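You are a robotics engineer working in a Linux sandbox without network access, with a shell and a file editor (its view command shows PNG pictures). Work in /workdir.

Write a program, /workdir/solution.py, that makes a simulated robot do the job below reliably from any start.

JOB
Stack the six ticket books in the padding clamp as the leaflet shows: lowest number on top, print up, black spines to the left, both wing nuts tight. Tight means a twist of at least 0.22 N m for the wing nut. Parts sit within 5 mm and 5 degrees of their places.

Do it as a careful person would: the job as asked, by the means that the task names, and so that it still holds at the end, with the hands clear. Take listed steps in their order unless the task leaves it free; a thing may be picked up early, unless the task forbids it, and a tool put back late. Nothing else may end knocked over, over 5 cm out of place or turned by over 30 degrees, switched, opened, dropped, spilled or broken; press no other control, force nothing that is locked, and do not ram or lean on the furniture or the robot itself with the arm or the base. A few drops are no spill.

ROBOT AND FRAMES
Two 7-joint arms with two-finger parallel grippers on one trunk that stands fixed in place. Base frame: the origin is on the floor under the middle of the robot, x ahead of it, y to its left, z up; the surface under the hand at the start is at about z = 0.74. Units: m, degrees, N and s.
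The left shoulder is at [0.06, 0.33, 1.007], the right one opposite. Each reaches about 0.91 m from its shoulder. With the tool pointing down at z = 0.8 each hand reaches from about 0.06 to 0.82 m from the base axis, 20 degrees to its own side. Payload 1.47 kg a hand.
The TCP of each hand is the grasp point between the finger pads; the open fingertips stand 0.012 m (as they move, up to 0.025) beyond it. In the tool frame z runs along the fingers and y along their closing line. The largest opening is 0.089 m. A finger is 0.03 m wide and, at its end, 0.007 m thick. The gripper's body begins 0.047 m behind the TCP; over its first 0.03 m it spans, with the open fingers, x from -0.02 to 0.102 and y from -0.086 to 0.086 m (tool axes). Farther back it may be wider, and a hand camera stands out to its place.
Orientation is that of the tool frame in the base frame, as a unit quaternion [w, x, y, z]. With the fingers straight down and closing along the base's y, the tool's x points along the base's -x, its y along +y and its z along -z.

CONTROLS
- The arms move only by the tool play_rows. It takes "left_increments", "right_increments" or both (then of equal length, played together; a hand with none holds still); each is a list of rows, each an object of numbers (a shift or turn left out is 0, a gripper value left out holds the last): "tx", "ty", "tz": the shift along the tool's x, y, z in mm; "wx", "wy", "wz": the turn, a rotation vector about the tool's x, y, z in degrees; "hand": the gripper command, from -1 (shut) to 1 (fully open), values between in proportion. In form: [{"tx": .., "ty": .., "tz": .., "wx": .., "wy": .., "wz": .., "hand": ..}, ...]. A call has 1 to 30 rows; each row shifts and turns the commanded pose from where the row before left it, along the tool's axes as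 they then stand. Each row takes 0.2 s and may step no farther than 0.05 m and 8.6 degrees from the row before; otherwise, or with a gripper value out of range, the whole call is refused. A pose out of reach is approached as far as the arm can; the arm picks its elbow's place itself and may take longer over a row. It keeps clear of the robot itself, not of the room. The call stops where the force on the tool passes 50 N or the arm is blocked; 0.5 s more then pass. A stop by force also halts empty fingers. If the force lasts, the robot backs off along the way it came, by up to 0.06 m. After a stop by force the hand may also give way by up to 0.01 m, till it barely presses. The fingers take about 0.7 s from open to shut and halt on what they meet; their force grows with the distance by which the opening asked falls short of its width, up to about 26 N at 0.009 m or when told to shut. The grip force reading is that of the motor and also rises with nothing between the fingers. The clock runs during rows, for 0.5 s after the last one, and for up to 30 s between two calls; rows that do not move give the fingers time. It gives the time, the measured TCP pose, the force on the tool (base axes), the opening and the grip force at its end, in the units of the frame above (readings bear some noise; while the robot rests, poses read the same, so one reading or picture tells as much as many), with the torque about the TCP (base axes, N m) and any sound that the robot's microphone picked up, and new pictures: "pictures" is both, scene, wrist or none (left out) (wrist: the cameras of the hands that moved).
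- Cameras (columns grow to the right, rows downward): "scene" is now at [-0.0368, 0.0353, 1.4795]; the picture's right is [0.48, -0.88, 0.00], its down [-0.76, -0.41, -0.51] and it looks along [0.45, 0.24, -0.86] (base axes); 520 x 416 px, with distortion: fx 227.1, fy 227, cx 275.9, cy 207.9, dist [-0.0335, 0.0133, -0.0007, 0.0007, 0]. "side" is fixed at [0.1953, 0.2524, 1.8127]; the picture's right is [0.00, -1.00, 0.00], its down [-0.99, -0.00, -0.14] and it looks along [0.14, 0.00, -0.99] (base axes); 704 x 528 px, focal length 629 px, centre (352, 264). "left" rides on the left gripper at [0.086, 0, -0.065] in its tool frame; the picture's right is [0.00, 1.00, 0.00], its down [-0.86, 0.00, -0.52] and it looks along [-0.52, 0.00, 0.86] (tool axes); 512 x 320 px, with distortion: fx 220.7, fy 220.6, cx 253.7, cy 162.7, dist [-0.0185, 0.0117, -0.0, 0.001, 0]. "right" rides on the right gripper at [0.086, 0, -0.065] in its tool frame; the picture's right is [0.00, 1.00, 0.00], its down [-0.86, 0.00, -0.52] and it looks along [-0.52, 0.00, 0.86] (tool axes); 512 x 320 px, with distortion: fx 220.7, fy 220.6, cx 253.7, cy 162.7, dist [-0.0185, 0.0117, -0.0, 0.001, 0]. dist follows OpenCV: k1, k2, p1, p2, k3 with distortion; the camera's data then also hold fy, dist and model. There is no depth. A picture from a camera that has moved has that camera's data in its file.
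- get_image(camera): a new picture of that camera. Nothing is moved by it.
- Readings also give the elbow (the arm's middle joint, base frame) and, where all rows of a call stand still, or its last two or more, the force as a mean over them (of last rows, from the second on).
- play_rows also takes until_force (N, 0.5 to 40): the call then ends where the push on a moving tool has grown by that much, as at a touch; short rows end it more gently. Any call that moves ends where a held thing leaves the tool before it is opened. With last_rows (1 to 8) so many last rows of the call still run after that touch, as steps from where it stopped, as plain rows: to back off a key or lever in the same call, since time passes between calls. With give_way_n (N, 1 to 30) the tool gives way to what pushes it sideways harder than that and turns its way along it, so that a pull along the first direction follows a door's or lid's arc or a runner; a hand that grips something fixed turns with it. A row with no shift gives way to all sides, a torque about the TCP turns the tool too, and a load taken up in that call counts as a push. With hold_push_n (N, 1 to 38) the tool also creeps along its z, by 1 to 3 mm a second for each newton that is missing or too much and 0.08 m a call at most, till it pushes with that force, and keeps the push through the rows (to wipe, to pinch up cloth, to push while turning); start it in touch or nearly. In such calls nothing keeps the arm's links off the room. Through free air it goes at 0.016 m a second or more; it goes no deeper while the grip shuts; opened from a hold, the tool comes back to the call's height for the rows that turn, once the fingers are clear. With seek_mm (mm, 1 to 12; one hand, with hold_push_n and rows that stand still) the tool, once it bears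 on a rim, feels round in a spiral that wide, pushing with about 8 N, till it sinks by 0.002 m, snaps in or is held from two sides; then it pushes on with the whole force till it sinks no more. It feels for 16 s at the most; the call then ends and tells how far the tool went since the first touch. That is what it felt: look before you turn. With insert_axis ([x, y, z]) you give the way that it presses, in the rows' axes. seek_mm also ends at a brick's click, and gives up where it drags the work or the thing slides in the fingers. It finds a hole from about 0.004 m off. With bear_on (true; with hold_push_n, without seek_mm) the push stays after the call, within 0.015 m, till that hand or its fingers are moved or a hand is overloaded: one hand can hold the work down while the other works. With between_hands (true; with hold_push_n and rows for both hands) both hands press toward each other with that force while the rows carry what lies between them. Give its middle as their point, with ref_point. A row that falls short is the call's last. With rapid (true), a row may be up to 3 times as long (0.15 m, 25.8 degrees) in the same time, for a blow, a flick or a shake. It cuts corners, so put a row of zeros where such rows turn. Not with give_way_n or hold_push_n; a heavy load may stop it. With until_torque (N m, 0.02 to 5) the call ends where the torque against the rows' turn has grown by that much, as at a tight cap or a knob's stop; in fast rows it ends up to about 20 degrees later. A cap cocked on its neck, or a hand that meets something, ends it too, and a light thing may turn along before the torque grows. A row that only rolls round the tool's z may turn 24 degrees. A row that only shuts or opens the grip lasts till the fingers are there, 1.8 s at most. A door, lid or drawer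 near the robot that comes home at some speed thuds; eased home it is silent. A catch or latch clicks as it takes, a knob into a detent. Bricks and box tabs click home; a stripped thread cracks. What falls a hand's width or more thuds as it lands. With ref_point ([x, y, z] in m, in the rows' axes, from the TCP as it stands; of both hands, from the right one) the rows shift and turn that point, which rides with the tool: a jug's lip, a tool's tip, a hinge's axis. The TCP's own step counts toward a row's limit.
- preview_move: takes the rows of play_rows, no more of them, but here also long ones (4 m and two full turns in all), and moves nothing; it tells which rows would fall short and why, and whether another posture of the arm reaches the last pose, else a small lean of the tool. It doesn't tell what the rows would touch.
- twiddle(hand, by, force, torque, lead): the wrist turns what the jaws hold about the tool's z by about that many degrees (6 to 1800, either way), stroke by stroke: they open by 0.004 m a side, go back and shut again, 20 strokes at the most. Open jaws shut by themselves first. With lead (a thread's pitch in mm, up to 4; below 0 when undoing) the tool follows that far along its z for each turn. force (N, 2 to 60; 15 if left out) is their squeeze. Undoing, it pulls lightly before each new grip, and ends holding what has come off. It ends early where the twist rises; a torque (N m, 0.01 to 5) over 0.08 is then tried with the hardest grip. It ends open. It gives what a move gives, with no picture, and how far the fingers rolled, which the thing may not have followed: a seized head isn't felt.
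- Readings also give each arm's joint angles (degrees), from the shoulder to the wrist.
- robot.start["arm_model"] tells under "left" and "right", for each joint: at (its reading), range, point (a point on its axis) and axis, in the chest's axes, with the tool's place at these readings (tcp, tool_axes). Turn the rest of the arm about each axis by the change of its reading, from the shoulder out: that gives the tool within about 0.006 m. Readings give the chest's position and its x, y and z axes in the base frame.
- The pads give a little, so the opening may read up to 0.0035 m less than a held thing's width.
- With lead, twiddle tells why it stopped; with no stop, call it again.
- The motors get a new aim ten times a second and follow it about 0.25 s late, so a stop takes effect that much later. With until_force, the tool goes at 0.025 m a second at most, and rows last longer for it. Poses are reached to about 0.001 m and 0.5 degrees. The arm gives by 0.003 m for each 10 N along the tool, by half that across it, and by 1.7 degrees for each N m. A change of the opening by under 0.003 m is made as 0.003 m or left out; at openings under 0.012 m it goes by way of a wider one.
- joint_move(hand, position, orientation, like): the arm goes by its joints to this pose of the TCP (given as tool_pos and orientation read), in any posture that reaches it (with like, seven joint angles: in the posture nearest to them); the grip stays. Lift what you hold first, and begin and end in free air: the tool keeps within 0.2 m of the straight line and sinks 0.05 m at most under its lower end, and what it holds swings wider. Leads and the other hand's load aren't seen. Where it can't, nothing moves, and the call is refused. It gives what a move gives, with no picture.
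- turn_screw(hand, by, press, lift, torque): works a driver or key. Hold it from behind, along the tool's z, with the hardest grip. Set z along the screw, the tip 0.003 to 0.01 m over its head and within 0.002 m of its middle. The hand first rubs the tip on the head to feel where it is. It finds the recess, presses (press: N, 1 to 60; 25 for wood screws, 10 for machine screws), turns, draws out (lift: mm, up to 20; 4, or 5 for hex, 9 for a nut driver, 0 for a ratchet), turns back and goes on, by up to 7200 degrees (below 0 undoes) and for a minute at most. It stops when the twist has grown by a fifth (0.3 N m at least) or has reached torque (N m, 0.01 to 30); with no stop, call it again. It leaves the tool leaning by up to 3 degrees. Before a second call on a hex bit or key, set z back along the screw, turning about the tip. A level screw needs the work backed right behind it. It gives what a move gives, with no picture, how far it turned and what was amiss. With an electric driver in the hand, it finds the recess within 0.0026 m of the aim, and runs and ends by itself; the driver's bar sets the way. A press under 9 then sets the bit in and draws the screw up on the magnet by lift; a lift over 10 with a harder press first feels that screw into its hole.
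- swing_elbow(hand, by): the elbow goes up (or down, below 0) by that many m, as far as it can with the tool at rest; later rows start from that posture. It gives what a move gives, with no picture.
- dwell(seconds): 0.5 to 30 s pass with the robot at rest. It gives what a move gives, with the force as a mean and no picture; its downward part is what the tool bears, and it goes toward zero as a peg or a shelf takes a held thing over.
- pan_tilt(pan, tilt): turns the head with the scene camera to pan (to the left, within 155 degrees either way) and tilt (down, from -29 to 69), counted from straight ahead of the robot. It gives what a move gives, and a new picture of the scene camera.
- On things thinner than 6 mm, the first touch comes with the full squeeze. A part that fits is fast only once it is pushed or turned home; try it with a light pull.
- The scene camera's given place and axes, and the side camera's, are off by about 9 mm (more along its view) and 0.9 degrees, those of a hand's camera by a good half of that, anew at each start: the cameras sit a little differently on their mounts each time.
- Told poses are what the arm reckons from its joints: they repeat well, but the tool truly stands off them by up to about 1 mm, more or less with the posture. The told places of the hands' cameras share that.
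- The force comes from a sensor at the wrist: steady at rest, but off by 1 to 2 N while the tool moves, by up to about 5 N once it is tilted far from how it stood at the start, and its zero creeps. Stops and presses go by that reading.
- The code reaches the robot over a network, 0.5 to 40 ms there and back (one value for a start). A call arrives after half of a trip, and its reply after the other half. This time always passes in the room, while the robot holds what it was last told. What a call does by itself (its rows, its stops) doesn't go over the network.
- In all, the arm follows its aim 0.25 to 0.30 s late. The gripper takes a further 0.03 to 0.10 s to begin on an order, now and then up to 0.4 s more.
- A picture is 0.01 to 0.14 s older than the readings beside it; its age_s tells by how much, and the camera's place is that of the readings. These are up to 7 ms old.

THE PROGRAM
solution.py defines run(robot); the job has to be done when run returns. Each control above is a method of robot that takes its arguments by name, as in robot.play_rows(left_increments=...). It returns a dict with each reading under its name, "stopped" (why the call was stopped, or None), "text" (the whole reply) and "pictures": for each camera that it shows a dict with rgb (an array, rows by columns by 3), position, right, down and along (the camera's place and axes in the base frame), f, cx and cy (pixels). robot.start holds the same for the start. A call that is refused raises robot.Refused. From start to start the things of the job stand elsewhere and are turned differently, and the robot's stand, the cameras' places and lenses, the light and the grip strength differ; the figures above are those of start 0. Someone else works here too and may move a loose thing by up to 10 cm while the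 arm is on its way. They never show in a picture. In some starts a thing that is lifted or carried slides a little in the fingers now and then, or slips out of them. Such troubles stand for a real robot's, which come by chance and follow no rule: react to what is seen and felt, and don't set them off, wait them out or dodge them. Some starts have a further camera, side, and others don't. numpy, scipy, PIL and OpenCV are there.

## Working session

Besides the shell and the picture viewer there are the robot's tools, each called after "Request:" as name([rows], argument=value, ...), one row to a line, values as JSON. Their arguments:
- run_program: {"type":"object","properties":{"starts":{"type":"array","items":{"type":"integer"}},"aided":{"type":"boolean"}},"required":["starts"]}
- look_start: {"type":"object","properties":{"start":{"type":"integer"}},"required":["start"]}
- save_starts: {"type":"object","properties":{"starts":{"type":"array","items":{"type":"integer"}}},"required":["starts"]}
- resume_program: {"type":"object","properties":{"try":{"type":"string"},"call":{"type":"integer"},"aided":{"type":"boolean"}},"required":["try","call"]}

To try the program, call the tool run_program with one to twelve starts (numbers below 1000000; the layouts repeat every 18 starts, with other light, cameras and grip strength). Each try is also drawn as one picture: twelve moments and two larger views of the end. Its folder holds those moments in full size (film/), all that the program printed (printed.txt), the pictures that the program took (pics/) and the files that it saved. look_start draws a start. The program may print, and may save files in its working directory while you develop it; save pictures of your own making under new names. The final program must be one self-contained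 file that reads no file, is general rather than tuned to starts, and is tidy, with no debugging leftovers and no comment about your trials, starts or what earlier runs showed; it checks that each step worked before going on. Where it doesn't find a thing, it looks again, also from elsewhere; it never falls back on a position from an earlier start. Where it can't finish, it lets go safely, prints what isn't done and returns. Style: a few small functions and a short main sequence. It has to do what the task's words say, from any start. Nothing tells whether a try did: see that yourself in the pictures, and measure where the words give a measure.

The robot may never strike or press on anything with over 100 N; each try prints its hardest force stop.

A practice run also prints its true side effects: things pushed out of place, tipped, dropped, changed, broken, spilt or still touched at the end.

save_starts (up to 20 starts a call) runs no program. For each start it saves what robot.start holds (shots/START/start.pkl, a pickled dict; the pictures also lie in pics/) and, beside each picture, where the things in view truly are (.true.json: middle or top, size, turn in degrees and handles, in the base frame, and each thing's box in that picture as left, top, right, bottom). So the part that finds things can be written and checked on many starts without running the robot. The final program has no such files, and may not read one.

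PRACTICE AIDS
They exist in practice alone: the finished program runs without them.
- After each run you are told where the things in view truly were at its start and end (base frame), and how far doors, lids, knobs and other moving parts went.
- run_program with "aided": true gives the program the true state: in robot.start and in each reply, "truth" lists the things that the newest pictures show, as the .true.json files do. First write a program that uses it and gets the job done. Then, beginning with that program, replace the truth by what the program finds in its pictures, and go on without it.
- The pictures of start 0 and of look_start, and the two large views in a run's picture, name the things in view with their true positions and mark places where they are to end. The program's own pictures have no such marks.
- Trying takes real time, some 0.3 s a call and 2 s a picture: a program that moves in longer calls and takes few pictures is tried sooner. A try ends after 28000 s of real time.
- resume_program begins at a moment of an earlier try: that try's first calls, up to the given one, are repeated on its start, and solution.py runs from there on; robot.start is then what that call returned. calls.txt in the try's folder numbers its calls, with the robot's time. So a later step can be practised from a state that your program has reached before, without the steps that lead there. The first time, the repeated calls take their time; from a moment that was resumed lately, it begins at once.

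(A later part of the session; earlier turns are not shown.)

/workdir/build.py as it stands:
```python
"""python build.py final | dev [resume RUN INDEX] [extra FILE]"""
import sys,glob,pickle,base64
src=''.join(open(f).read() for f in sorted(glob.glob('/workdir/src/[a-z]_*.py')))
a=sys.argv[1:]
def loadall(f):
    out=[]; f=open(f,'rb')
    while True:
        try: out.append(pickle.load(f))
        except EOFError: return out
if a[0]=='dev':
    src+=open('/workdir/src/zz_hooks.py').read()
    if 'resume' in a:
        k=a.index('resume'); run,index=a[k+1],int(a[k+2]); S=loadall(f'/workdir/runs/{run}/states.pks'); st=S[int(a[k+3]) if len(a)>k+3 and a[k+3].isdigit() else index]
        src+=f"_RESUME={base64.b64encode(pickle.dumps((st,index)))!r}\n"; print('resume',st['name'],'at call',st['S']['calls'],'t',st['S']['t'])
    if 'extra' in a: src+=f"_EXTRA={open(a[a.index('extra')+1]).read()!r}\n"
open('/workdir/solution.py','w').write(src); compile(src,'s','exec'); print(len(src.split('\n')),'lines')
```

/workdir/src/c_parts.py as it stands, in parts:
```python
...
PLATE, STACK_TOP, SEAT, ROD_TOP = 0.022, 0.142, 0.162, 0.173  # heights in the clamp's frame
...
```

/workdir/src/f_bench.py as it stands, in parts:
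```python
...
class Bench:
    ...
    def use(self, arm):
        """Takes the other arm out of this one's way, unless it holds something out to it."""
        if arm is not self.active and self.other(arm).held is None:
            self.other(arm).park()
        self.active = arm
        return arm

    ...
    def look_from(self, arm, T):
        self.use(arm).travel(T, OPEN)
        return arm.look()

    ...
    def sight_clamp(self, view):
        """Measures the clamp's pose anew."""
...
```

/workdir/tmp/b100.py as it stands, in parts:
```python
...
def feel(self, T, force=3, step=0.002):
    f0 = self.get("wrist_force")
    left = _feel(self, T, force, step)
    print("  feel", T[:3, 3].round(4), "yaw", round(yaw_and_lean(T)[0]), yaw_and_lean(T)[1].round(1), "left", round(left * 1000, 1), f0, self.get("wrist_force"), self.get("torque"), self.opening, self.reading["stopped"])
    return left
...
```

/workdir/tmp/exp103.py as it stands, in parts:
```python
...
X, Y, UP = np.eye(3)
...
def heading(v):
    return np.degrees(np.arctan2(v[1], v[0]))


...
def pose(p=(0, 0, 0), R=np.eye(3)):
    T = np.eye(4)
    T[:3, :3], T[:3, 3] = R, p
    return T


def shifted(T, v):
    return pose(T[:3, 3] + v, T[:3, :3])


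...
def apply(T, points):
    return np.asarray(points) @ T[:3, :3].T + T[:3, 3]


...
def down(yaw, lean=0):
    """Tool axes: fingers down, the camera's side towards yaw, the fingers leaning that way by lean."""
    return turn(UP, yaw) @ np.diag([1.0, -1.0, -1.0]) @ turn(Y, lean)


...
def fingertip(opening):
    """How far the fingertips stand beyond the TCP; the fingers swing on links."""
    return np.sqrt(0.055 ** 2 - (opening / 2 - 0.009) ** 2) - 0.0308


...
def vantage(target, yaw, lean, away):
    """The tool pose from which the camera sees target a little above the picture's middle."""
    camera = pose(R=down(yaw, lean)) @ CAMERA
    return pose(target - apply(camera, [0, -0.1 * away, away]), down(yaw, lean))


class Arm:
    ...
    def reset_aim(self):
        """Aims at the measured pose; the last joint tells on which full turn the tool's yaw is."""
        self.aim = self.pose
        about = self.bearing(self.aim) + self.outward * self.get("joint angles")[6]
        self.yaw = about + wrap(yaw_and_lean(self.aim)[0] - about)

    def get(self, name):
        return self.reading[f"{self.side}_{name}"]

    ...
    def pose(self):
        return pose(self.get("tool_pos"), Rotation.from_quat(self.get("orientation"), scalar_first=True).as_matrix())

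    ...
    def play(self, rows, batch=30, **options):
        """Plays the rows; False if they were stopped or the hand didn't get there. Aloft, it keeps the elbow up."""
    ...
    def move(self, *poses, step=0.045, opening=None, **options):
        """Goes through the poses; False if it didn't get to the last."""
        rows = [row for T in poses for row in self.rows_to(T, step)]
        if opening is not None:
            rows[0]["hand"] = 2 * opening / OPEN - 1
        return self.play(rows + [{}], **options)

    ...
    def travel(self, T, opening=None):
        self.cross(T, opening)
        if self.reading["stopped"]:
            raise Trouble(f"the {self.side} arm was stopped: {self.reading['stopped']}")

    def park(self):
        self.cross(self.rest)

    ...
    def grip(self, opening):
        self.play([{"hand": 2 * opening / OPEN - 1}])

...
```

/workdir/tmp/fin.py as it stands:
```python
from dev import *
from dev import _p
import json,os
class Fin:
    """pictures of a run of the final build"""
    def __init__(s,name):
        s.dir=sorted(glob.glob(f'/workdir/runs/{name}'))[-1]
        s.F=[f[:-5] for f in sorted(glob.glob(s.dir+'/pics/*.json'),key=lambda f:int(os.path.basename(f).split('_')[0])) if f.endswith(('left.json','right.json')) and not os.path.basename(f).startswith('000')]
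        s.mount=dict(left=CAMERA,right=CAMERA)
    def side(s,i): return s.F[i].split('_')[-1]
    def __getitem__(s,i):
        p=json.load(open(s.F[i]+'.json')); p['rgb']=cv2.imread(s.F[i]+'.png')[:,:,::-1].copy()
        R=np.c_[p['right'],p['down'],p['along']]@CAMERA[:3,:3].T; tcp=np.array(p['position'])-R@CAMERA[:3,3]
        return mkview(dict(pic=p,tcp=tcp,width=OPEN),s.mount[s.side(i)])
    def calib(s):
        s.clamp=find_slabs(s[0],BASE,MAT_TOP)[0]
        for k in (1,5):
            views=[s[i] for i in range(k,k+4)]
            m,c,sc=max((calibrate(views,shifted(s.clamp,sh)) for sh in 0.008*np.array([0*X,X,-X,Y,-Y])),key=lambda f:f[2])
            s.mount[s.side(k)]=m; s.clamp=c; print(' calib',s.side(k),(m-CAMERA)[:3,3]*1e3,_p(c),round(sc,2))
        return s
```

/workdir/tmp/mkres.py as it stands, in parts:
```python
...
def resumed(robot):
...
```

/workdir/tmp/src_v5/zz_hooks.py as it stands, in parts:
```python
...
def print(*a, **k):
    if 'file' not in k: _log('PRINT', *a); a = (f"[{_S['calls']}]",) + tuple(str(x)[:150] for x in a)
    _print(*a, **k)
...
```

```bash
cd /workdir && cat src/c_parts.py src/e_plan.py && cat runs/054*/printed.txt 2>/dev/null || ls
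```

```text
TINTS = {  # each colour in glare and in shade, as relative_colours gives it
    "mat": [(0, -0.015, 0.04), (0, 0.03, -0.08)], "black": [(0.03, -0.03, -0.17), (0, -0.05, -0.45)],
    "wood": [(0.16, 0.1, -0.02), (0.24, 0.25, -0.12)], "tan": [(0.05, 0.14, 0.13), (0.16, 0.26, 0.09)],
    "base": [(-0.1, 0.03, 0.07), (-0.32, 0.23, -0.03)], "red": [(0.5, 0.02, -0.03), (0.95, 0.1, -0.18)],
    "orange": [(0.15, 0.31, 0.09), (0.32, 0.55, 0.05)], "blue": [(-0.11, -0.15, 0.15), (-0.2, -0.23, 0.09)],
    "green": [(-0.12, 0.11, 0.14), (-0.2, 0.24, 0.11)], "pink": [(0.11, -0.13, 0.12), (0.29, -0.13, 0.08)],
    "yellow": [(0, 0.13, 0.15), (0.08, 0.75, 0.11)], "white": [(0.02, 0, 0.14), (0, -0.1, 0.16)]}
NUMBERS = {"0001": "white", "0101": "yellow", "0201": "pink", "0301": "green", "0401": "blue", "0501": "orange"}
PAPERS = ["tan", *NUMBERS.values()]
TABLE, MAT_TOP = 0.74, 0.752
PLATE, STACK_TOP, SEAT, ROD_TOP = 0.022, 0.142, 0.162, 0.173  # heights in the clamp's frame
ROD_Y, PEG, SPINE, PITCH = 0.108, 0.013, 0.013, 0.00125
SOCKET = np.array([0.028, 0.0725])
ANGLE_BAR = np.array([[1.5, 1.5], [-20, 1.5], [-20, -1.5], [-1.5, -1.5], [-1.5, -20], [1.5, -20]]) / 1000
WING = np.array([[8.5, 3.5], [17.5, 9], [20, 16.3], [18, 20.7], [13.2, 21.2], [7.7, 12.5]]) / 1000

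# A way to hold a part: the point midway between the fingers, the tool's axes, the part's width there, how far the
# fingertips go beyond that point, whether the part can be put in its place when held so, and the open fingers' play.
Pinch = namedtuple("Pinch", "centre axes width bite final play", defaults=(0.016,))
Pinch.opening = property(lambda pinch: min(pinch.width + pinch.play, 0.06))
# turns: the turns about its upright axis with which a part fits its place equally well.
Kind = namedtuple("Kind", "name colours size edges pinches turns", defaults=((), (0,)))


def slab(name, colours, size, marks=(), offset=0.0, turns=(0, 180)):
    """A flat part, held across at offset from its middle towards the hand's camera, else further out or by its upper edges."""
    width, length, height = size
    pinches = [Pinch((0, side * along, height / 2), down(side * 90), width, height / 2 - 0.002, along == offset)
               for side in (1, -1) for along in (offset, 0.035, -0.035)]
    pinches += [Pinch((0, along, height - 0.003), down(yaw), width, 0.003, False, 0.005)
                for yaw in (90, -90) for along in (0, 0.02, -0.02)]
    edges = [prism(rectangle(width, length), 0, height)] + [mark(polygon, height) for polygon in marks]
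    return Kind(name, colours, size, np.concatenate(edges), pinches, turns)


MAT = slab("mat", ["mat"], (0.31, 0.78, MAT_TOP - TABLE))
HOLDER = slab("guides' holder", ["wood"], (0.048, 0.14, 0.018))
HOLES = [[pose([0, y, 0.005], turn(UP, yaw)) for yaw in range(0, 360, 90)] for y in (0.035, -0.035)]  # a guide's poses in it
BASE = slab("clamp", ["base"], (0.104, 0.256, PLATE), [rectangle(0.01, 0.01) + SOCKET * [1, side] for side in (1, -1)])
CLAMP_EDGES = np.concatenate([BASE.edges] + [mark(circle(0.007) + [0, y], ROD_TOP) for y in (ROD_Y, -ROD_Y)])
BOARD = slab("pressing board", PAPERS, (0.052, 0.14, 0.012), offset=-0.009)
BOOK = slab("ticket book", PAPERS, (0.052, 0.14, 0.016), [rectangle(0.052, SPINE) + [0, 0.0635]], -0.009, (0,))
BAR = slab("top bar", ["red"], (0.028, 0.248, 0.012), [circle(0.01) + [0, y] for y in (ROD_Y, -ROD_Y)], 0.03)
# A guide that lies is pinched by one leg, across one leg, across both, or by its peg: place, side, width and bite.
LYING = [((x, y, z), *how) for z in (0.03, 0.05, 0.07) for x, y, *how in (
    (-0.014, 0, 0, 0.003, 0.005), (0, -0.014, 90, 0.003, 0.005), (0, -0.00925, 180, 0.0215, 0.006),
    (-0.00925, 0, 270, 0.0215, 0.006), (-0.0125, -0.0125, 225, 0.0304, 0.003))]
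LYING += [((0, 0, -0.004), side, 0.0127 - 0.00008 * abs(side - 225), 0.004) for side in range(180, 271, 15)]
LYING += [((0, 0, 0.018), 225, 0.0127, 0.003)]
GUIDE = Kind("corner guide", None, (0.04, 0.04, 0.125),
             np.concatenate([prism(ANGLE_BAR, PEG, 0.125, 0.006), mark(ANGLE_BAR, 0.125, UP, 0.002),
                             prism(rectangle(0.009, 0.009), 0, PEG)]),
             [Pinch((-0.00925, -0.00925, 0.111), down(yaw), 0.0215, 0.012, True) for yaw in (0, 90)]
             + [Pinch(centre, down(side + 90 - lean, lean), width, bite, False, 0.01)
                for centre, side, width, bite in LYING for lean in (90, -90) if lean < 0 or centre[2] < 0.04])
COLLAR = Kind("collar", None, (0.024, 0.024, 0.008), ring(0.024, 0.009, 0.008),
              [Pinch((0, 0, 0.004), down(yaw), 0.024, 0.005, True) for yaw in range(0, 360, 15)], range(0, 360, 60))
NUT = Kind("wing nut", None, (0.04, 0.04, 0.021),
           np.concatenate([ring(0.018, 0.008, 0.012)] + [
               placed(pose(R=turn(UP, yaw) @ turn(X, 90)), prism(WING, -0.00175, 0.00175, 0.002)) for yaw in (0, 180)]),
           [Pinch((0, 0, 0.006), down(yaw), 0.018, 0.004, True) for yaw in (0, 180)]
           + [Pinch((0, 0, 0.016), down(yaw), 0.04, 0.012, False) for yaw in (90, -90)]
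           + [Pinch((0, side * 0.0065, 0.006), turn(X, -90 * side) @ down(yaw), 0.012, 0.003, False)
              for side in (1, -1) for yaw in (0, 180)], range(0, 360, 60))


# ---------------------------------------------------------------- choosing a grasp

LEANS = range(-30, 61, 15)
Item = namedtuple("Item", "kind T views")
# held: the part's pose in the tool's frame. goal: its pose in the clamp's frame, or None to set it down for a new grip.
Plan = namedtuple("Plan", "cost arm item pinch held goal")


def lies(item):
    return item.kind is GUIDE and item.T[2, 2] < 0.7


def crowding(tool, opening, boxes):
    """Near zero if the hand has room between the boxes; it grows steeply as it comes to touch one."""
    return np.exp(min(1 - clearance(apply(tool, hand(opening)), boxes) / 0.0015, 12))


def clear_of_mat(tool, pinch, mat):
    """The tool drawn back along its axis till the fingers clear the mat and the table."""
    side = np.r_[finger(pinch.width), finger(pinch.opening)]
    points = apply(tool, np.r_[side, side * [1, -1, 1]])
    over_mat = (abs(apply(inv(mat), points)[:, :2]) < np.divide(MAT.size[:2], 2) + 0.002).all(1)
    return tool @ pose(max(0, (np.where(over_mat, MAT_TOP, TABLE) + 0.0003 - points[:, 2]).max()) / tool[2, 2] * UP)


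def overlap(points, pinch):
    """How far each point, given in the tool's frame, lies within the outline of the pads."""
    return np.minimum(fingertip(pinch.width) - points[:, 2], 0.015 - abs(points[:, 0]))


def grasps(kind, T, mat):
    """The pinches that the hand can lean to for the part at T, with the tool's pose and how far the pads overlap."""
    for pinch in kind.pinches:
        square = T @ pose(pinch.centre, pinch.axes)
        frames = [square]
        if kind in (COLLAR, NUT) and abs(square[2, 1]) < 0.5:
            frames += [pose(square[:3, 3], down(heading(square[:3, 1]) + 90, lean)) @ pose(slide * X)
                       for lean in LEANS[:5] for slide in (0, 0.007, -0.007, 0.011, -0.011)]
        for frame in frames:
            if frame[2, 2] < -0.85 and abs(frame[2, 1]) < 0.48:
                tool = clear_of_mat(frame @ pose((pinch.bite - fingertip(pinch.width)) * UP), pinch, mat)
                touches = apply(inv(tool) @ square, np.outer([0.5, -0.5], pinch.width * Y))
                points = apply(inv(tool) @ T, kind.edges[:, 0])
                if (abs(points[overlap(points, pinch) > 0, 1]) < pinch.width / 2 + 0.003).all():
                    final = pinch.final and angle(frame[:3, 2], square[:3, 2]) < 3
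                    yield pinch._replace(final=final), tool, overlap(touches, pinch).min()


def landing(kind, pinch, held):
    """How badly a held part lands at the best lean of the tool, and that lean. Tilted by over 45 degrees, it topples."""
    def badness(up):
        drop = (apply(held, kind.edges[:, 0]) @ up).min() - (finger(pinch.width) @ up).min()
        tilt = angle(held[:3, 2], up)
        return tilt / 30 + 2 * (tilt > 45) + max(0, drop) / 0.02

    return min((badness(down(0, lean)[2]) + abs(lean) / 1000, lean) for lean in LEANS) if kind in (COLLAR, NUT) else (0, 0)
    guide(387, 176, 823)-90/0 guide(387, 305, 823)-2/0 book(365, 240, 874)-90/0 board(365, 241, 780)91/0 board(365, 241, 888)-90/0 bar(367, 241, 900)-90/0 collar(366, 349, 910)65/0 collar(367, 133, 910)85/0 nut(367, 348, 930)0/0 nut(367, 132, 930)60/0 base(367, 240, 839)-90/0
board [(3, 921.9), (15, 921.3), (30, 919.8), (3, 921.5)]
bar mid [(3, 929.4), (15, 928.9), (30, 928.2), (3, 929.5)]
bar +y [(3, 929.6), (15, 928.6), (30, 927.7), (3, 929.7)]
bar -y [(3, 929.4), (15, 928.0), (30, 927.3), (3, 929.2)]
  bar to (0, 0, 1) [-0.1  0.5  0.5] [-0.4  0.2 -0.4] 0.0279
  bar to (0, 0, 2.5) [ 0.1 -0.4  1.8] [-0.9  0.  -0.6] 0.0279
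  bar to (0, 0, 0) [0. 0. 0.] [-0.3 -0.6 -0.1] 0.0279
    guide(388, 175, 823)-90/0 guide(388, 305, 823)-2/0 book(365, 240, 874)-90/0 board(365, 241, 780)91/0 board(366, 240, 888)-90/0 bar(366, 240, 900)-90/0 collar(367, 348, 910)43/0 collar(366, 132, 910)85/0 nut(367, 348, 930)0/0 nut(367, 132, 930)60/0 base(367, 240, 839)-90/0
bar mid [(3, 929.4), (15, 928.6), (30, 927.9), (3, 929.6)]
  bar to (0, 0, 2) [-0.3 -0.2  1.3] [ 0.   0.  -2.9] 0.0279
  bar to (0, -1.2, 2) [-0.3 -0.7  1.7] [ 0.9  3.1 -3.3] 0.0279
  bar to (0, -1.2, 0) [ 0.3 -0.7  0.7] [-1.2  3.3 -0.4] 0.0279
    guide(388, 175, 823)-90/0 guide(388, 305, 823)-2/0 book(366, 240, 874)-90/0 board(365, 241, 780)91/0 board(367, 240, 888)-90/0 bar(367, 239, 900)-90/0 collar(367, 347, 910)46/0 collar(367, 131, 910)85/0 nut(367, 348, 930)0/0 nut(367, 132, 930)60/0 base(367, 240, 839)-90/0
bar mid [(3, 930.1), (15, 930.0), (30, 930.0), (3, 930.1)]
```

```bash
cd /workdir && ls; ls -d tries/05* tries/047* 2>/dev/null; cat tmp/t93.py; cat tmp/bpress2.py; cat tmp/btq.py
```

```text
body.py
build.py
exp_lib.py
lib0.py
pics
runs
shots
solution.py
src
start0
tmp
import glob,re,os
for d in sorted(glob.glob('runs/03[2-9]_*')+glob.glob('runs/047_*'),key=lambda d:(d[5:8],int(d.split('start')[1]))):
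    p=open(d+'/printed.txt').read()
    if 'both wing nuts are tight' not in p: continue
    L=[l.split() for l in open(d+'/calls.txt') if re.match(r'\d+ ',l)]
    t=[float(l[1]) for l in L]; n=[l[3] for l in L]
    dt=[0]+[b-a for a,b in zip(t,t[1:])]
    # a stroke: grip (0.9-1.7 s), roll, grip, roll back (2.3-2.9 s)
    k=[i for i in range(2,len(L)-2) if n[i]=='play_rows' and dt[i]>5.5 and n[i-1]==n[i-2]=='play_rows' and 0.8<dt[i-1]<1.8 and dt[i-2]<2.9 and n[i+1]=='play_rows' and dt[i+1]<1.7 and t[i]>t[-1]-800]
    print(os.path.basename(d)[:3]+'/'+d.split('start')[1], len(k), end=' | ')
def truth(robot, arm, keys=("nut", "collar", "top bar", "white")):
    r = robot.get_image(camera=arm.side)
    print("   ", [(t["name"], t["centre"], t["yaw"], t["tilt"]) for t in r.get("truth", []) if any(k in t["name"] for k in keys)])


def press(bench, arm, y=0.0):
    top = apply(bench.clamp, [0, y, STACK_TOP + 0.012])
    tool = pose(top + fingertip(0) * UP, down(0))
    arm.travel(shifted(tool, 0.02 * UP), 0.0)
    arm.move(shifted(tool, 0.015 * UP))
    f0 = np.array(arm.get("wrist_force"))
    arm.feel(shifted(tool, -0.005 * UP), 2)
    for n in (3, 10, 20, 30, 38, 20, 3):
        arm.play([{}] * 12, hold_push_n=n, bear_on=True)
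        print("  push", n, "z", arm.get("tool_pos"), (arm.get("wrist_force") - f0).round(1))
        if n in (3, 38):
            truth(bench.robot, arm)
    arm.reset_aim()
    arm.move(shifted(tool, 0.03 * UP))



_roll = Arm.roll
def roll(self, degrees, pace=23, **options):
    y0, t0 = self.yaw, self.reading["time"]
    done = _roll(self, degrees, pace, **options)
    if degrees > 0:
        print(f"   roll {degrees:.0f}: {y0 - self.yaw:.0f} {done} dt {self.reading['time'] - t0:.1f} tq {self.get('torque')[2]} F {self.get('wrist_force')}")
    return done
Arm.roll = roll
_sn = Bench.sight_nut
def sight_nut(self, arm, seat):
    nut = _sn(self, arm, seat)
    print("nut", nut[:3, 3].round(4), round(heading(nut[:3, 0])))
    r = self.robot.get_image(camera=arm.side)
    print("   ", [(t["name"][:9], round(t["centre"][2] * 1000), t["yaw"]) for t in r.get("truth", []) if any(k in t["name"] for k in ("nut", "collar", "top bar", "white", "green"))])
    return nut
Bench.sight_nut = sight_nut


def run(robot):
    bench = resumed(robot)
    bench.barred = True
    seats = [pose([0, y, SEAT]) for y in (ROD_Y, -ROD_Y)]
    arm = min(bench.arms, key=lambda arm: max(arm.effort(bench.clamp @ seat @ pose(R=down(0))) for seat in seats))
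    bench.use(arm)
    press(bench, arm)
    bench.tighten(seats)
    press(bench, arm)
    bench.active.park()
def truth(robot, arm):
    r = robot.get_image(camera=arm.side)
    for t in r.get("truth", []):
        s = str(t)
        if any(k in s for k in ("nut", "collar", "top bar")):
            print("   ", s[:260])


def probe(bench, arm, seat, rounds):
    nut = bench.sight_nut(arm, seat)
    centre = nut[:3, 3] + (0.0135 + fingertip(0.012)) * UP
    end = arm.bearing(pose(centre, down(0))) - 100
    start = end + 100 + (heading(nut[:3, 0]) - end - 100) % 180
    print("nut", nut[:3, 3].round(4), "heading", round(heading(nut[:3, 0]), 1))
    arm.travel(pose(centre + 0.015 * UP, down(start)), 0.05)
    arm.move(pose(centre, down(start)))
    zero, f0 = arm.get("torque")[2], np.array(arm.get("wrist_force"))
    arm.grip(0.012)
    arm.roll(14)
    total = 14
    for _ in range(rounds):
        log = []
        while total < 150:
            arm.roll(1.5)
            total += 1.5
            log.append(round(arm.get("torque")[2] - zero, 2))
            if log[-1] > 0.36:
                break
        f = (arm.get("wrist_force") - f0).round(1)
        hold = []
        for _ in range(2):
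            arm.reading = bench.robot.dwell(seconds=3)
            hold.append(round(arm.get("torque")[2] - zero, 2))
        print("  wall at", total, "yaw", round(yaw_and_lean(arm.pose)[0], 1), log, "force", f, "held", hold)
        arm.roll(-4.5)
        total -= 4.5
        arm.reading = bench.robot.dwell(seconds=3)
    arm.grip(0.05)


def run(robot):
    bench = resumed(robot)
    bench.barred = True
    seats = [pose([0, y, SEAT]) for y in (ROD_Y, -ROD_Y)]
    arm = min(bench.arms, key=lambda arm: max(arm.effort(bench.clamp @ seat @ pose(R=down(0))) for seat in seats))
    for k in range(2):
        for seat in seats:
            probe(bench, arm, seat, 4)
    bench.look_from(arm, vantage(apply(bench.clamp, 0.07 * UP), 0, 0, 0.29))
    truth(robot, arm)
    bench.active.park()
```

```bash
cd /workdir && ls runs | tail -30; ls runs/047_start107; python tmp/t93.py; echo; tail -5 runs/047_start107/printed.txt; cat runs/053*/printed.txt | cut -c1-220 | head -80
```

```text
039_start96
039_start97
039_start98
039_start99
040_start103
041_start103
042_start103
043_start103
044_start103
045_start103
046_start100
047_start105
047_start106
047_start107
047_start108
047_start109
047_start110
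047_start111
047_start112
047_start113
047_start114
047_start115
047_start116
048_start115
049_start116
050_start115
051_start115
052_start116
053_start115
054_start115
calls.txt
film
film.png
pics
printed.txt
solution.py
032/36 0 | 032/37 0 | 032/38 0 | 032/39 0 | 032/44 1 | 032/45 0 | 032/47 0 | 032/48 0 | 032/49 0 | 032/52 0 | 032/53 0 | 033/54 0 | 033/55 0 | 033/56 0 | 033/57 0 | 033/58 0 | 033/59 0 | 033/60 0 | 033/61 0 | 033/63 0 | 033/64 0 | 034/55 0 | 035/55 0 | 035/62 1 | 035/65 1 | 035/66 0 | 035/67 0 | 035/69 0 | 035/70 0 | 035/71 0 | 035/72 0 | 037/68 21 | 037/73 23 | 037/74 24 | 037/75 23 | 037/76 24 | 037/77 24 | 037/78 22 | 037/79 24 | 037/80 23 | 037/81 24 | 037/82 23 | 038/83 23 | 038/84 16 | 038/85 16 | 038/86 24 | 038/89 24 | 038/90 21 | 038/91 23 | 038/92 22 | 038/93 24 | 038/94 20 | 039/87 20 | 039/88 19 | 039/95 24 | 039/96 22 | 039/97 24 | 039/98 23 | 039/99 20 | 039/101 24 | 039/102 23 | 039/104 21 | 047/105 22 | 047/106 21 | 047/107 20 | 047/108 23 | 047/109 24 | 047/110 23 | 047/111 23 | 047/112 24 | 047/113 23 | 047/114 24 | 047/115 16 | 047/116 23 | 
The books are stacked in the clamp and both wing nuts are tight.
  push 3 z [0.3667, 0.2391, 0.9306] [-0.9  0.4  2.6]
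    [('white ticket book', [0.365, 0.24, 0.874], -90.0, 0), ('top bar', [0.367, 0.241, 0.9], -90.0, 0), ('steel collar', [0.366, 0.349, 0.91], 65.0, 0), ('steel collar', [0.367, 0.133, 0.91], 85.0, 0), ('wing nut', [0.36
  push 10 z [0.3667, 0.2391, 0.9306] [-3.9  0.8  9.5]
  push 20 z [0.3672, 0.239, 0.9305] [-8.9  1.4 20.6]
  push 30 z [0.3672, 0.2389, 0.9307] [-12.5   1.6  29.3]
  push 38 z [0.3672, 0.2388, 0.9306] [-14.1   3.5  37.5]
    [('white ticket book', [0.365, 0.24, 0.874], -90.0, 0), ('top bar', [0.368, 0.241, 0.9], -90.0, 0), ('steel collar', [0.367, 0.349, 0.91], 65.0, 0), ('steel collar', [0.367, 0.133, 0.91], 85.0, 0), ('wing nut', [0.36
  push 20 z [0.3672, 0.2388, 0.9307] [-6.5  2.8 19.8]
  push 3 z [0.3668, 0.2389, 0.9308] [-0.6  0.1  2.5]
    [('white ticket book', [0.365, 0.24, 0.874], -90.0, 0), ('top bar', [0.368, 0.241, 0.9], -90.0, 0), ('steel collar', [0.367, 0.349, 0.91], 65.0, 0), ('steel collar', [0.367, 0.133, 0.91], 85.0, 0), ('wing nut', [0.36
nut [0.3673 0.3474 0.921 ] 0
    [('green tic', 826, -90.0), ('white tic', 874, -90.0), ('top bar', 900, -90.0), ('steel col', 910, 65.0), ('steel col', 910, 85.0), ('wing nut', 930, 0.0), ('wing nut', 930, 60.0)]
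   roll 113: 113 True dt 4.1 tq 0.03 F [0.7, -0.5, 0.7]
   roll 196: 196 True dt 8.1 tq 0.02 F [0.7, -0.5, 1.6]
   roll 196: 196 True dt 7.3 tq 0.02 F [0.7, 0.1, 1.2]
   roll 196: 196 True dt 8.5 tq 0.01 F [1.1, 0.1, 0.7]
   roll 196: 196 True dt 7.0 tq 0.02 F [2.3, -0.2, 1.0]
   roll 196: 196 True dt 7.8 tq 0.02 F [1.8, -0.3, 1.1]
nut [0.3666 0.1309 0.921 ] 60
    [('green tic', 826, -90.0), ('white tic', 874, -90.0), ('top bar', 900, -90.0), ('steel col', 910, 65.0), ('steel col', 910, 85.0), ('wing nut', 927, 82.0), ('wing nut', 930, 60.0)]
   roll 209: 209 True dt 8.1 tq 0.02 F [0.5, -0.3, 0.7]
   roll 196: 196 True dt 6.6 tq 0.03 F [0.7, -0.9, 0.9]
   roll 196: 196 True dt 7.8 tq 0.02 F [0.6, 0.0, 0.9]
   roll 196: 196 True dt 7.4 tq 0.01 F [1.1, -0.6, 0.3]
   roll 196: 196 True dt 6.9 tq 0.02 F [0.8, -0.1, 0.7]
   roll 196: 196 True dt 8.9 tq 0.03 F [0.6, -0.5, 0.5]
nut [0.3674 0.3475 0.9184] 83
    [('green tic', 826, -90.0), ('white tic', 874, -90.0), ('top bar', 900, -90.0), ('steel col', 910, 65.0), ('steel col', 910, 85.0), ('wing nut', 927, 82.0), ('wing nut', 926, 46.0)]
   roll 195: 195 True dt 6.4 tq 0.03 F [1.4, -0.3, 1.0]
   roll 196: 196 True dt 8.2 tq 0.03 F [1.5, -0.5, 0.8]
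   roll 196: 196 True dt 9.0 tq 0.02 F [1.5, -0.5, 0.4]
   roll 196: 44 False dt 2.1 tq 0.12 F [1.0, 0.1, 0.4]
   roll 1: 1 True dt 1.0 tq 0.17 F [1.2, -0.5, 0.7]
   roll 1: 1 True dt 1.0 tq 0.2 F [1.2, -0.3, 0.7]
   roll 1: 1 True dt 0.9 tq 0.23 F [1.2, -0.5, 0.8]
   roll 1: 1 True dt 1.0 tq 0.27 F [1.2, -0.7, 0.4]
   roll 1: 1 True dt 0.9 tq 0.31 F [1.2, -0.5, 0.6]
   roll 1: 1 True dt 1.0 tq 0.31 F [1.3, -0.6, 0.7]
   roll 1: 1 True dt 1.0 tq 0.32 F [1.2, -0.2, 0.3]
   roll 1: 1 True dt 0.9 tq 0.35 F [1.2, -0.5, 0.4]
nut [0.3666 0.131  0.9174] 46
    [('green tic', 826, -90.0), ('white tic', 874, -90.0), ('top bar', 900, -90.0), ('steel col', 910, 65.0), ('steel col', 910, 85.0), ('wing nut', 925, -135.0), ('wing nut', 926, 46.0)]
   roll 195: 195 True dt 7.2 tq 0.02 F [1.1, -0.3, 1.0]
   roll 196: 196 True dt 7.4 tq 0.02 F [1.2, 0.2, 0.7]
   roll 196: 93 False dt 4.0 tq 0.13 F [2.7, 0.3, 0.6]
   roll 1: 1 True dt 1.0 tq 0.14 F [1.5, 0.2, 0.7]
   roll 1: 1 True dt 1.0 tq 0.17 F [2.8, -2.2, 0.7]
   roll 1: 1 True dt 0.9 tq 0.2 F [1.4, -0.4, 0.8]
   roll 1: 1 True dt 1.0 tq 0.26 F [1.3, -0.5, 1.1]
   roll 1: 1 True dt 0.9 tq 0.27 F [1.2, -0.4, 0.8]
   roll 1: 1 True dt 1.0 tq 0.31 F [1.3, -0.4, 1.0]
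   roll 1: 1 True dt 1.0 tq 0.32 F [1.3, -0.5, 0.8]
   roll 1: 1 True dt 0.9 tq 0.33 F [1.2, -0.3, 0.8]
   roll 1: 1 True dt 1.0 tq 0.35 F [0.8, -0.4, 0.8]
nut [0.3673 0.3473 0.9165] 45
    [('green tic', 826, -90.0), ('white tic', 874, -90.0), ('top bar', 900, -90.0), ('steel col', 910, 65.0), ('steel col', 910, 85.0), ('wing nut', 925, -135.0), ('wing nut', 925, -41.0)]
   roll 158: 18 False dt 1.4 tq 0.32 F [1.1, 1.0, 0.9]
   roll 1: 1 True dt 0.9 tq 0.37 F [1.1, 0.0, 1.0]
nut [0.3664 0.131  0.9157] 139
    [('green tic', 826, -90.0), ('white tic', 874, -90.0), ('top bar', 900, -90.0), ('steel col', 910, 65.0), ('steel col', 910, 85.0), ('wing nut', 925, -138.0), ('wing nut', 925, -41.0)]
   roll 108: 18 False dt 1.4 tq 0.3 F [1.8, -0.3, 1.1]
   roll 1: 1 False dt 1.5 tq 0.0 F [1.6, -0.3, 0.9]
   roll 1: 1 True dt 0.9 tq 0.0 F [1.8, 0.1, 0.9]
   roll 1: 1 True dt 1.0 tq -0.01 F [1.6, 0.3, 0.8]
   roll 1: 1 True dt 1.0 tq 0.0 F [1.7, -0.1, 0.6]
   roll 1: 1 True dt 0.9 tq 0.0 F [1.6, 0.1, 0.8]
   roll 1: 1 True dt 1.0 tq 0.0 F [1.7, 0.2, 0.8]
   roll 1: 1 True dt 1.0 tq 0.0 F [1.6, 0.1, 1.1]
   roll 1: 1 True dt 1.5 tq -0.02 F [1.4, -0.3, 0.9]
   roll 1: 1 True dt 0.9 tq 0.01 F [1.5, 0.1, 0.7]
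   roll 1: 1 True dt 1.0 tq 0.0 F [1.6, -0.1, 0.8]
   roll 1: 1 True dt 1.0 tq -0.01 F [1.6, 0.4, 0.8]
   roll 1: 1 True dt 0.9 tq -0.01 F [1.5, 0.0, 0.9]
   roll 1: 1 True dt 1.0 tq -0.01 F [1.2, 0.0, 0.7]
   roll 1: 1 True dt 0.9 tq -0.01 F [1.7, 0.1, 0.9]
   roll 1: 1 True dt 1.0 tq 0.0 F [1.5, 0.1, 0.9]
   roll 1: 1 True dt 1.5 tq -0.02 F [1.4, 0.0, 0.7]
   roll 1: 0 True dt 1.0 tq 0.82 F [1.1, -0.4, 1.0]
  push 3 z [0.3673, 0.2401, 0.9307] [-1.1  0.3  2.6]
    [('white ticket book', [0.365, 0.24, 0.874], -90.0, 0), ('top bar', [0.368, 0.241, 0.9], -90.0, 0), ('steel collar', [0.367, 0.348, 0.91], 65.0, 0), ('steel collar', [0.367, 0.132, 0.91], 85.0, 0), ('wing nut', [0.36
```

```bash
cd /workdir && cat > tmp/bpress4.py <<'EOF'
def truth(robot, arm, keys=("nut", "collar", "top bar", "white", "pressing", "clamp")):
    r = robot.get_image(camera=arm.side)
    print("   ", " ".join(f"{t['name'].split()[-1]}{tuple(round(c * 1000) for c in t['centre'])}{t['yaw']:.0f}/{t['tilt']}" for t in r.get("truth", []) if any(k in t["name"] for k in keys)))


def run(robot):
    bench = resumed(robot)
    bench.barred = True
    arm = bench.use(bench.arms[0])
    bench.sight_clamp(bench.look_from(arm, vantage(apply(bench.clamp, 0.07 * UP), 0, 0, 0.29)))
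    print(bench.clamp[:3, 3], heading(bench.clamp[:3, 0]))
    tool = pose(apply(bench.clamp, [0, 0, STACK_TOP + 0.003]) + fingertip(0.028) * UP, down(90 + heading(bench.clamp[:3, 0])))
    arm.travel(shifted(tool, 0.02 * UP), 0.044)
    arm.move(tool)
    arm.move(tool)
    f0 = np.array(arm.get("wrist_force"))
    arm.grip(0)

    def go(w):
        arm.move(shifted(tool, np.divide(w, 1000)), step=0.001)
        arm.reading = robot.dwell(seconds=0.5)
        print("  ", w, ((arm.pose - tool)[:3, 3] * 1000).round(1), (arm.get("wrist_force") - f0).round(1), np.round(arm.get("torque"), 2))

    for dx, dy in ((0, 0), (0, -1.6), (0, 1.6), (1.8, 0), (-1.8, 0)):
        print("side", dx, dy)
        go((0, 0, 3.5))
        for z in (3.5, 2.5, 1.5, 0.5, -0.5, -1.5, -2.5):
            go((dx, dy, z))
        go((dx, dy, 2))
    go((0, 0, 2))
    go((0, 0, 0))
    arm.grip(0.044)
    arm.move(shifted(tool, 0.1 * UP))
    truth(robot, arm)
    bench.active.park()
EOF
python tmp/mkres.py 047_start115 tmp/bpress4.py
```

```text
1265 lines
 calib left [-3.29 -2.55  9.29] (366.3 239.1 752.0 y-0.1 t0.0) 0.79
 calib right [-5.29  1.44  3.21] (366.6 239.4 752.0 y0.1 t0.0) 0.75
(411.2 241.7 740.0 y-0.0 t0.0) 0.7550625316773203
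```

Request:
resume_program(try="047_start115", call=511, aided=true)

```text
start 115: the program ran to its end; ended at 1008 s after 108 calls; force stops 0; side effects: none; picture: runs/055_start115/film.png
truly, at the start (base frame, m): corner guide middle [0.523, 0.047, 0.819], turned -90.0 degrees; corner guide middle [0.523, -0.023, 0.819], turned -90.0 degrees; orange ticket book middle [0.282, 0.541, 0.76], turned -83.0 degrees; blue ticket book middle [0.372, 0.0, 0.76], turned -90.0 degrees; green ticket book middle [0.451, 0.48, 0.76], turned -90.0 degrees; pink ticket book middle [0.372, 0.48, 0.76], turned -90.0 degrees; yellow ticket book middle [0.294, 0.0, 0.76], turned -90.0 degrees; white ticket book middle [0.53, 0.48, 0.76], turned -90.0 degrees; pressing board middle [0.451, 0.0, 0.758], turned -90.0 degrees; pressing board middle [0.47, 0.24, 0.758], turned -90.0 degrees; top bar middle [0.531, 0.24, 0.758], turned -90.0 degrees; steel collar middle [0.472, 0.617, 0.756], turned 22.0 degrees; steel collar middle [0.258, 0.114, 0.756], turned -13.0 degrees; wing nut middle [0.364, 0.64, 0.756], turned 116.0 degrees; wing nut middle [0.352, -0.118, 0.763], turned 0.0 degrees; padding clamp base middle [0.367, 0.24, 0.839], turned -90.0 degrees
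truly, at the end (base frame, m): corner guide middle [0.387, 0.177, 0.823], turned -90.0 degrees; corner guide middle [0.387, 0.307, 0.823], turned -2.0 degrees; orange ticket book middle [0.364, 0.242, 0.794], turned -89.0 degrees; blue ticket book middle [0.365, 0.241, 0.81], turned -91.0 degrees; green ticket book middle [0.366, 0.241, 0.826], turned -90.0 degrees; pink ticket book middle [0.365, 0.241, 0.842], turned -90.0 degrees; yellow ticket book middle [0.365, 0.242, 0.858], turned -90.0 degrees; white ticket book middle [0.364, 0.242, 0.874], turned -90.0 degrees; pressing board middle [0.365, 0.242, 0.78], turned 91.0 degrees; pressing board middle [0.365, 0.242, 0.888], turned -90.0 degrees; top bar middle [0.366, 0.241, 0.9], turned -90.0 degrees; steel collar middle [0.366, 0.349, 0.91], turned 65.0 degrees; steel collar middle [0.366, 0.133, 0.91], turned 86.0 degrees; wing nut middle [0.367, 0.349, 0.93], turned 0.0 degrees; wing nut middle [0.367, 0.133, 0.93], turned 60.0 degrees; padding clamp base middle [0.367, 0.241, 0.839], turned -90.0 degrees
, -1.6, -1.5) [-0.2 -1.9 -0.1] [ 0.4 -0.7  2.3] [ 0.28  0.14 -0.01]
   (0, -1.6, -2.5) [-0.  -1.9 -0.2] [-0.2 -0.6  4.8] [0.31 0.15 0.05]
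   (0, -1.6, 2) [-0.1 -1.1 -0.2] [ 0.3  0.  -1.9] [0.11 0.15 0.02]
side 0 1.6
   (0, 0, 3.5) [-0.1 -0.2  2.3] [-0.1 -2.6 -2.8] [ 0.16  0.16 -0.03]
   (0, 1.6, 3.5) [0.2 0.1 2.8] [-0.9 -5.  -3.9] [ 0.1   0.12 -0.06]
   (0, 1.6, 2.5) [0.2 0.1 2.7] [-0.7 -6.5 -1.9] [ 0.06  0.14 -0.04]
   (0, 1.6, 1.5) [0.2 0.1 2.3] [ 0.1 -8.3 -2.2] [-0.06  0.1   0.09]
   (0, 1.6, 0.5) [0.6 0.1 1.8] [ -1.7 -11.2  -0.4] [-0.08  0.11  0.07]
   (0, 1.6, -0.5) [1.  0.2 0.9] [  0.5 -11.8   1.3] [-0.07  0.06  0.02]
   (0, 1.6, -1.5) [0.8 0.2 0.2] [  1.1 -13.1   3.8] [-0.11  0.11 -0.05]
   (0, 1.6, -2.5) [0.8 0.2 0.1] [ -0.4 -13.    8.2] [-0.09  0.17 -0.03]
   (0, 1.6, 2) [0.7 0.3 0.2] [  3.1 -15.3   1. ] [-0.08  0.08  0.  ]
side 1.8 0
   (0, 0, 3.5) [-0.2  0.5  0.5] [  3.  -13.5  -4.5] [-0.08  0.08 -0.15]
   (1.8, 0, 3.5) [-0.   0.6  0.6] [ -0.4 -14.4  -5.5] [-0.07  0.2  -0.05]
   (1.8, 0, 2.5) [0.1 0.7 0.7] [ -1.6 -12.4  -5. ] [-0.1   0.21 -0.1 ]
   (1.8, 0, 1.5) [1.  0.9 1.2] [ -3.9 -11.3  -3.8] [-0.12  0.21 -0.08]
   (1.8, 0, 0.5) [1.  0.9 1.2] [-3.6 -9.7 -2.1] [-0.33  0.24 -0.15]
   (1.8, 0, -0.5) [1.5 0.7 0.4] [-4.9 -9.7 -0.1] [-0.24  0.25 -0.24]
   (1.8, 0, -1.5) [1.5 0.8 0.3] [-6.8 -8.1  2.7] [-0.03  0.27 -0.17]
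   (1.8, 0, -2.5) [1.6 0.8 0.3] [-8.8 -8.   7.3] [-0.03  0.28 -0.17]
   (1.8, 0, 2) [1.7 0.9 0.4] [-7.2 -5.9  1.1] [-0.22  0.29 -0.22]
side -1.8 0
   (0, 0, 3.5) [1.3 0.9 1.5] [-0.5 -4.8 -3.7] [ 0.05  0.17 -0.01]
   (-1.8, 0, 3.5) [-0.7  1.1  3. ] [ 1.8 -4.  -3.6] [ 0.09  0.13 -0.06]
   (-1.8, 0, 2.5) [-0.7  1.1  2.9] [ 3.5 -1.6 -2.4] [ 0.04  0.12 -0.08]
   (-1.8, 0, 1.5) [-0.5  0.9  1.3] [ 3.3 -1.6 -1.6] [ 0.1   0.08 -0.25]
   (-1.8, 0, 0.5) [-0.6  0.8  0.9] [ 5.  -0.2 -1.3] [ 0.14 -0.01 -0.25]
   (-1.8, 0, -0.5) [-0.7  0.1  0.3] [ 5.8  1.  -0.3] [ 0.2   0.02 -0.24]
   (-1.8, 0, -1.5) [-0.8  0.1  0.4] [ 7.5 -0.5  0.8] [ 0.32 -0.04 -0.22]
   (-1.8, 0, -2.5) [-0.8  0.1  0.3] [ 6.  -0.2  5.1] [ 0.32 -0.01 -0.22]
   (-1.8, 0, 2) [-0.8  0.1  0.4] [ 9.1 -0.4  0. ] [ 0.21 -0.09 -0.23]
   (0, 0, 2) [-0.7  0.1  0.4] [ 5.3 -0.1 -0.5] [ 0.2  -0.07 -0.25]
   (0, 0, 0) [-0.7  0.   0.4] [ 3.9 -0.1  2.2] [ 0.22  0.   -0.25]
    book(364, 242, 874)-90/0 board(365, 242, 780)91/0 board(365, 242, 888)-90/0 bar(366, 241, 900)-90/0 collar(366, 349, 910)65/0 collar(366, 133, 910)86/0 nut(367, 349, 930)0/0 nut(367, 133, 930)60/0 base(367, 241, 839)-90/0
```

```bash
cd /workdir && cat runs/055_start115/printed.txt
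```

```text
[0.3663436  0.24026139 0.75200099] -0.1179732962523986
side 0 0
   (0, 0, 3.5) [-0.  -0.3  2.9] [ 0.9 -3.  -3.1] [ 0.    0.15 -0.02]
   (0, 0, 3.5) [-0.1 -0.4  3.1] [ 0.  -3.1 -3.1] [0.03 0.12 0.01]
   (0, 0, 2.5) [ 0.3 -0.3  2.7] [-0.7 -3.9 -2. ] [0.01 0.14 0.02]
   (0, 0, 1.5) [-0.  -0.5  1.1] [-0.1 -3.5 -2.1] [ 0.08  0.11 -0.02]
   (0, 0, 0.5) [ 0.6 -0.4  0.7] [ 1.2 -4.9 -1.2] [0.09 0.07 0.04]
   (0, 0, -0.5) [ 0.4 -0.4  0.5] [ 0.7 -4.8  0.6] [0.12 0.09 0.  ]
   (0, 0, -1.5) [ 0.4 -0.4  0.3] [ 0.2 -4.9  2.6] [0.21 0.1  0.  ]
   (0, 0, -2.5) [ 0.4 -0.4  0.2] [-1.5 -4.6  7.6] [ 0.18  0.15 -0.02]
   (0, 0, 2) [ 0.5 -0.4  0.3] [ 0.7 -4.4  0.9] [ 0.21  0.09 -0.19]
side 0 -1.6
   (0, 0, 3.5) [-0.2 -0.4  0.6] [ 0.8 -5.2 -2.6] [ 0.11  0.06 -0.08]
   (0, -1.6, 3.5) [-0.4 -0.1  2. ] [ 1.9 -2.7 -3.6] [-0.01  0.08 -0.23]
   (0, -1.6, 2.5) [-0.1 -0.1  2.1] [ 1.7  0.1 -2.8] [-0.04  0.12 -0.18]
   (0, -1.6, 1.5) [-0.1 -0.7  1.1] [ 2.  -0.6 -2.1] [ 0.07  0.13 -0.2 ]
   (0, -1.6, 0.5) [-0.2 -1.7  0.4] [ 1.1 -0.2 -2.5] [ 0.02  0.18 -0.08]
   (0, -1.6, -0.5) [-0.2 -1.7  0. ] [ 1.  -0.5 -1.5] [ 0.2   0.19 -0.05]
   (0, -1.6, -1.5) [-0.2 -1.9 -0.1] [ 0.4 -0.7  2.3] [ 0.28  0.14 -0.01]
   (0, -1.6, -2.5) [-0.  -1.9 -0.2] [-0.2 -0.6  4.8] [0.31 0.15 0.05]
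   (0, -1.6, 2) [-0.1 -1.1 -0.2] [ 0.3  0.  -1.9] [0.11 0.15 0.02]
side 0 1.6
   (0, 0, 3.5) [-0.1 -0.2  2.3] [-0.1 -2.6 -2.8] [ 0.16  0.16 -0.03]
   (0, 1.6, 3.5) [0.2 0.1 2.8] [-0.9 -5.  -3.9] [ 0.1   0.12 -0.06]
   (0, 1.6, 2.5) [0.2 0.1 2.7] [-0.7 -6.5 -1.9] [ 0.06  0.14 -0.04]
   (0, 1.6, 1.5) [0.2 0.1 2.3] [ 0.1 -8.3 -2.2] [-0.06  0.1   0.09]
   (0, 1.6, 0.5) [0.6 0.1 1.8] [ -1.7 -11.2  -0.4] [-0.08  0.11  0.07]
   (0, 1.6, -0.5) [1.  0.2 0.9] [  0.5 -11.8   1.3] [-0.07  0.06  0.02]
   (0, 1.6, -1.5) [0.8 0.2 0.2] [  1.1 -13.1   3.8] [-0.11  0.11 -0.05]
   (0, 1.6, -2.5) [0.8 0.2 0.1] [ -0.4 -13.    8.2] [-0.09  0.17 -0.03]
   (0, 1.6, 2) [0.7 0.3 0.2] [  3.1 -15.3   1. ] [-0.08  0.08  0.  ]
side 1.8 0
   (0, 0, 3.5) [-0.2  0.5  0.5] [  3.  -13.5  -4.5] [-0.08  0.08 -0.15]
   (1.8, 0, 3.5) [-0.   0.6  0.6] [ -0.4 -14.4  -5.5] [-0.07  0.2  -0.05]
   (1.8, 0, 2.5) [0.1 0.7 0.7] [ -1.6 -12.4  -5. ] [-0.1   0.21 -0.1 ]
   (1.8, 0, 1.5) [1.  0.9 1.2] [ -3.9 -11.3  -3.8] [-0.12  0.21 -0.08]
   (1.8, 0, 0.5) [1.  0.9 1.2] [-3.6 -9.7 -2.1] [-0.33  0.24 -0.15]
   (1.8, 0, -0.5) [1.5 0.7 0.4] [-4.9 -9.7 -0.1] [-0.24  0.25 -0.24]
   (1.8, 0, -1.5) [1.5 0.8 0.3] [-6.8 -8.1  2.7] [-0.03  0.27 -0.17]
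   (1.8, 0, -2.5) [1.6 0.8 0.3] [-8.8 -8.   7.3] [-0.03  0.28 -0.17]
   (1.8, 0, 2) [1.7 0.9 0.4] [-7.2 -5.9  1.1] [-0.22  0.29 -0.22]
side -1.8 0
   (0, 0, 3.5) [1.3 0.9 1.5] [-0.5 -4.8 -3.7] [ 0.05  0.17 -0.01]
   (-1.8, 0, 3.5) [-0.7  1.1  3. ] [ 1.8 -4.  -3.6] [ 0.09  0.13 -0.06]
   (-1.8, 0, 2.5) [-0.7  1.1  2.9] [ 3.5 -1.6 -2.4] [ 0.04  0.12 -0.08]
   (-1.8, 0, 1.5) [-0.5  0.9  1.3] [ 3.3 -1.6 -1.6] [ 0.1   0.08 -0.25]
   (-1.8, 0, 0.5) [-0.6  0.8  0.9] [ 5.  -0.2 -1.3] [ 0.14 -0.01 -0.25]
   (-1.8, 0, -0.5) [-0.7  0.1  0.3] [ 5.8  1.  -0.3] [ 0.2   0.02 -0.24]
   (-1.8, 0, -1.5) [-0.8  0.1  0.4] [ 7.5 -0.5  0.8] [ 0.32 -0.04 -0.22]
   (-1.8, 0, -2.5) [-0.8  0.1  0.3] [ 6.  -0.2  5.1] [ 0.32 -0.01 -0.22]
   (-1.8, 0, 2) [-0.8  0.1  0.4] [ 9.1 -0.4  0. ] [ 0.21 -0.09 -0.23]
   (0, 0, 2) [-0.7  0.1  0.4] [ 5.3 -0.1 -0.5] [ 0.2  -0.07 -0.25]
   (0, 0, 0) [-0.7  0.   0.4] [ 3.9 -0.1  2.2] [ 0.22  0.   -0.25]
    book(364, 242, 874)-90/0 board(365, 242, 780)91/0 board(365, 242, 888)-90/0 bar(366, 241, 900)-90/0 collar(366, 349, 910)65/0 collar(366, 133, 910)86/0 nut(367, 349, 930)0/0 nut(367, 133, 930)60/0 base(367, 241, 839)-90/0
```

```bash
cd /workdir && cat > tmp/bpress5.py <<'EOF'
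def truth(robot, arm, keys=("collar", "top bar", "white", "pressing", "clamp")):
    r = robot.get_image(camera=arm.side)
    print("   ", " ".join(f"{t['name'].split()[-1]}{tuple(round(c * 1000) for c in t['centre'])}{t['yaw']:.0f}" for t in r.get("truth", []) if any(k in t["name"] for k in keys)))


def press(bench, arm, name, x, y, z, forces=(3, 30, 3)):
    tool = pose(apply(bench.clamp, [x, y, z]) + fingertip(0) * UP, down(90))
    arm.travel(shifted(tool, 0.02 * UP), 0.0)
    arm.move(shifted(tool, 0.015 * UP))
    arm.feel(shifted(tool, -0.005 * UP), 2)
    out = []
    for n in forces:
        arm.play([{}] * 10, hold_push_n=n, bear_on=True)
        out.append((n, round(arm.get("tool_pos")[2] * 1000, 1)))
    print(round(arm.reading["time"]), name, out)
    arm.reset_aim()
    arm.move(shifted(tool, 0.03 * UP))


def shift_bar(bench, arm, v):
    tool = pose(apply(bench.clamp, [0, 0, STACK_TOP + 0.003]) + fingertip(0.028) * UP, down(90))
    arm.travel(shifted(tool, 0.02 * UP), 0.044)
    arm.move(tool)
    f0 = np.array(arm.get("wrist_force"))
    arm.grip(0)
    for w in v:
        arm.move(shifted(tool, np.divide(w, 1000)), step=0.001)
        print("  bar to", w, ((arm.pose - tool)[:3, 3] * 1000).round(1), (arm.get("wrist_force") - f0).round(1))
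    arm.grip(0.044)
    arm.move(shifted(tool, 0.1 * UP))
    truth(bench.robot, arm)


def run(robot):
    bench = resumed(robot)
    bench.barred = True
    arm = bench.use(bench.arms[0])
    bench.sight_clamp(bench.look_from(arm, vantage(apply(bench.clamp, 0.07 * UP), 0, 0, 0.29)))
    bar = lambda: press(bench, arm, "bar", 0, 0, STACK_TOP + 0.012)
    bar()
    press(bench, arm, "board touch", -0.024, 0, STACK_TOP, ())
    bar()
    press(bench, arm, "board", -0.024, 0, STACK_TOP)
    bar()
    bench.active.park()
    for _ in range(3):
        robot.dwell(seconds=30)
    bar()
    for w in ((0, -2.5), (0, 2.5), (2.5, 0), (-2.5, 0), (0, -2.5), (0, 2.5)):
        shift_bar(bench, arm, [(0, 0, 3), (*w, 3), (*w, -0.5)])
        bar()
    bench.active.park()
EOF
python tmp/mkres.py 047_start115 tmp/bpress5.py
```

```text
1265 lines
 calib left [-3.29 -2.55  9.29] (366.3 239.1 752.0 y-0.1 t0.0) 0.79
 calib right [-5.29  1.44  3.21] (366.6 239.4 752.0 y0.1 t0.0) 0.75
(411.2 241.7 740.0 y-0.0 t0.0) 0.7550625316773203
```

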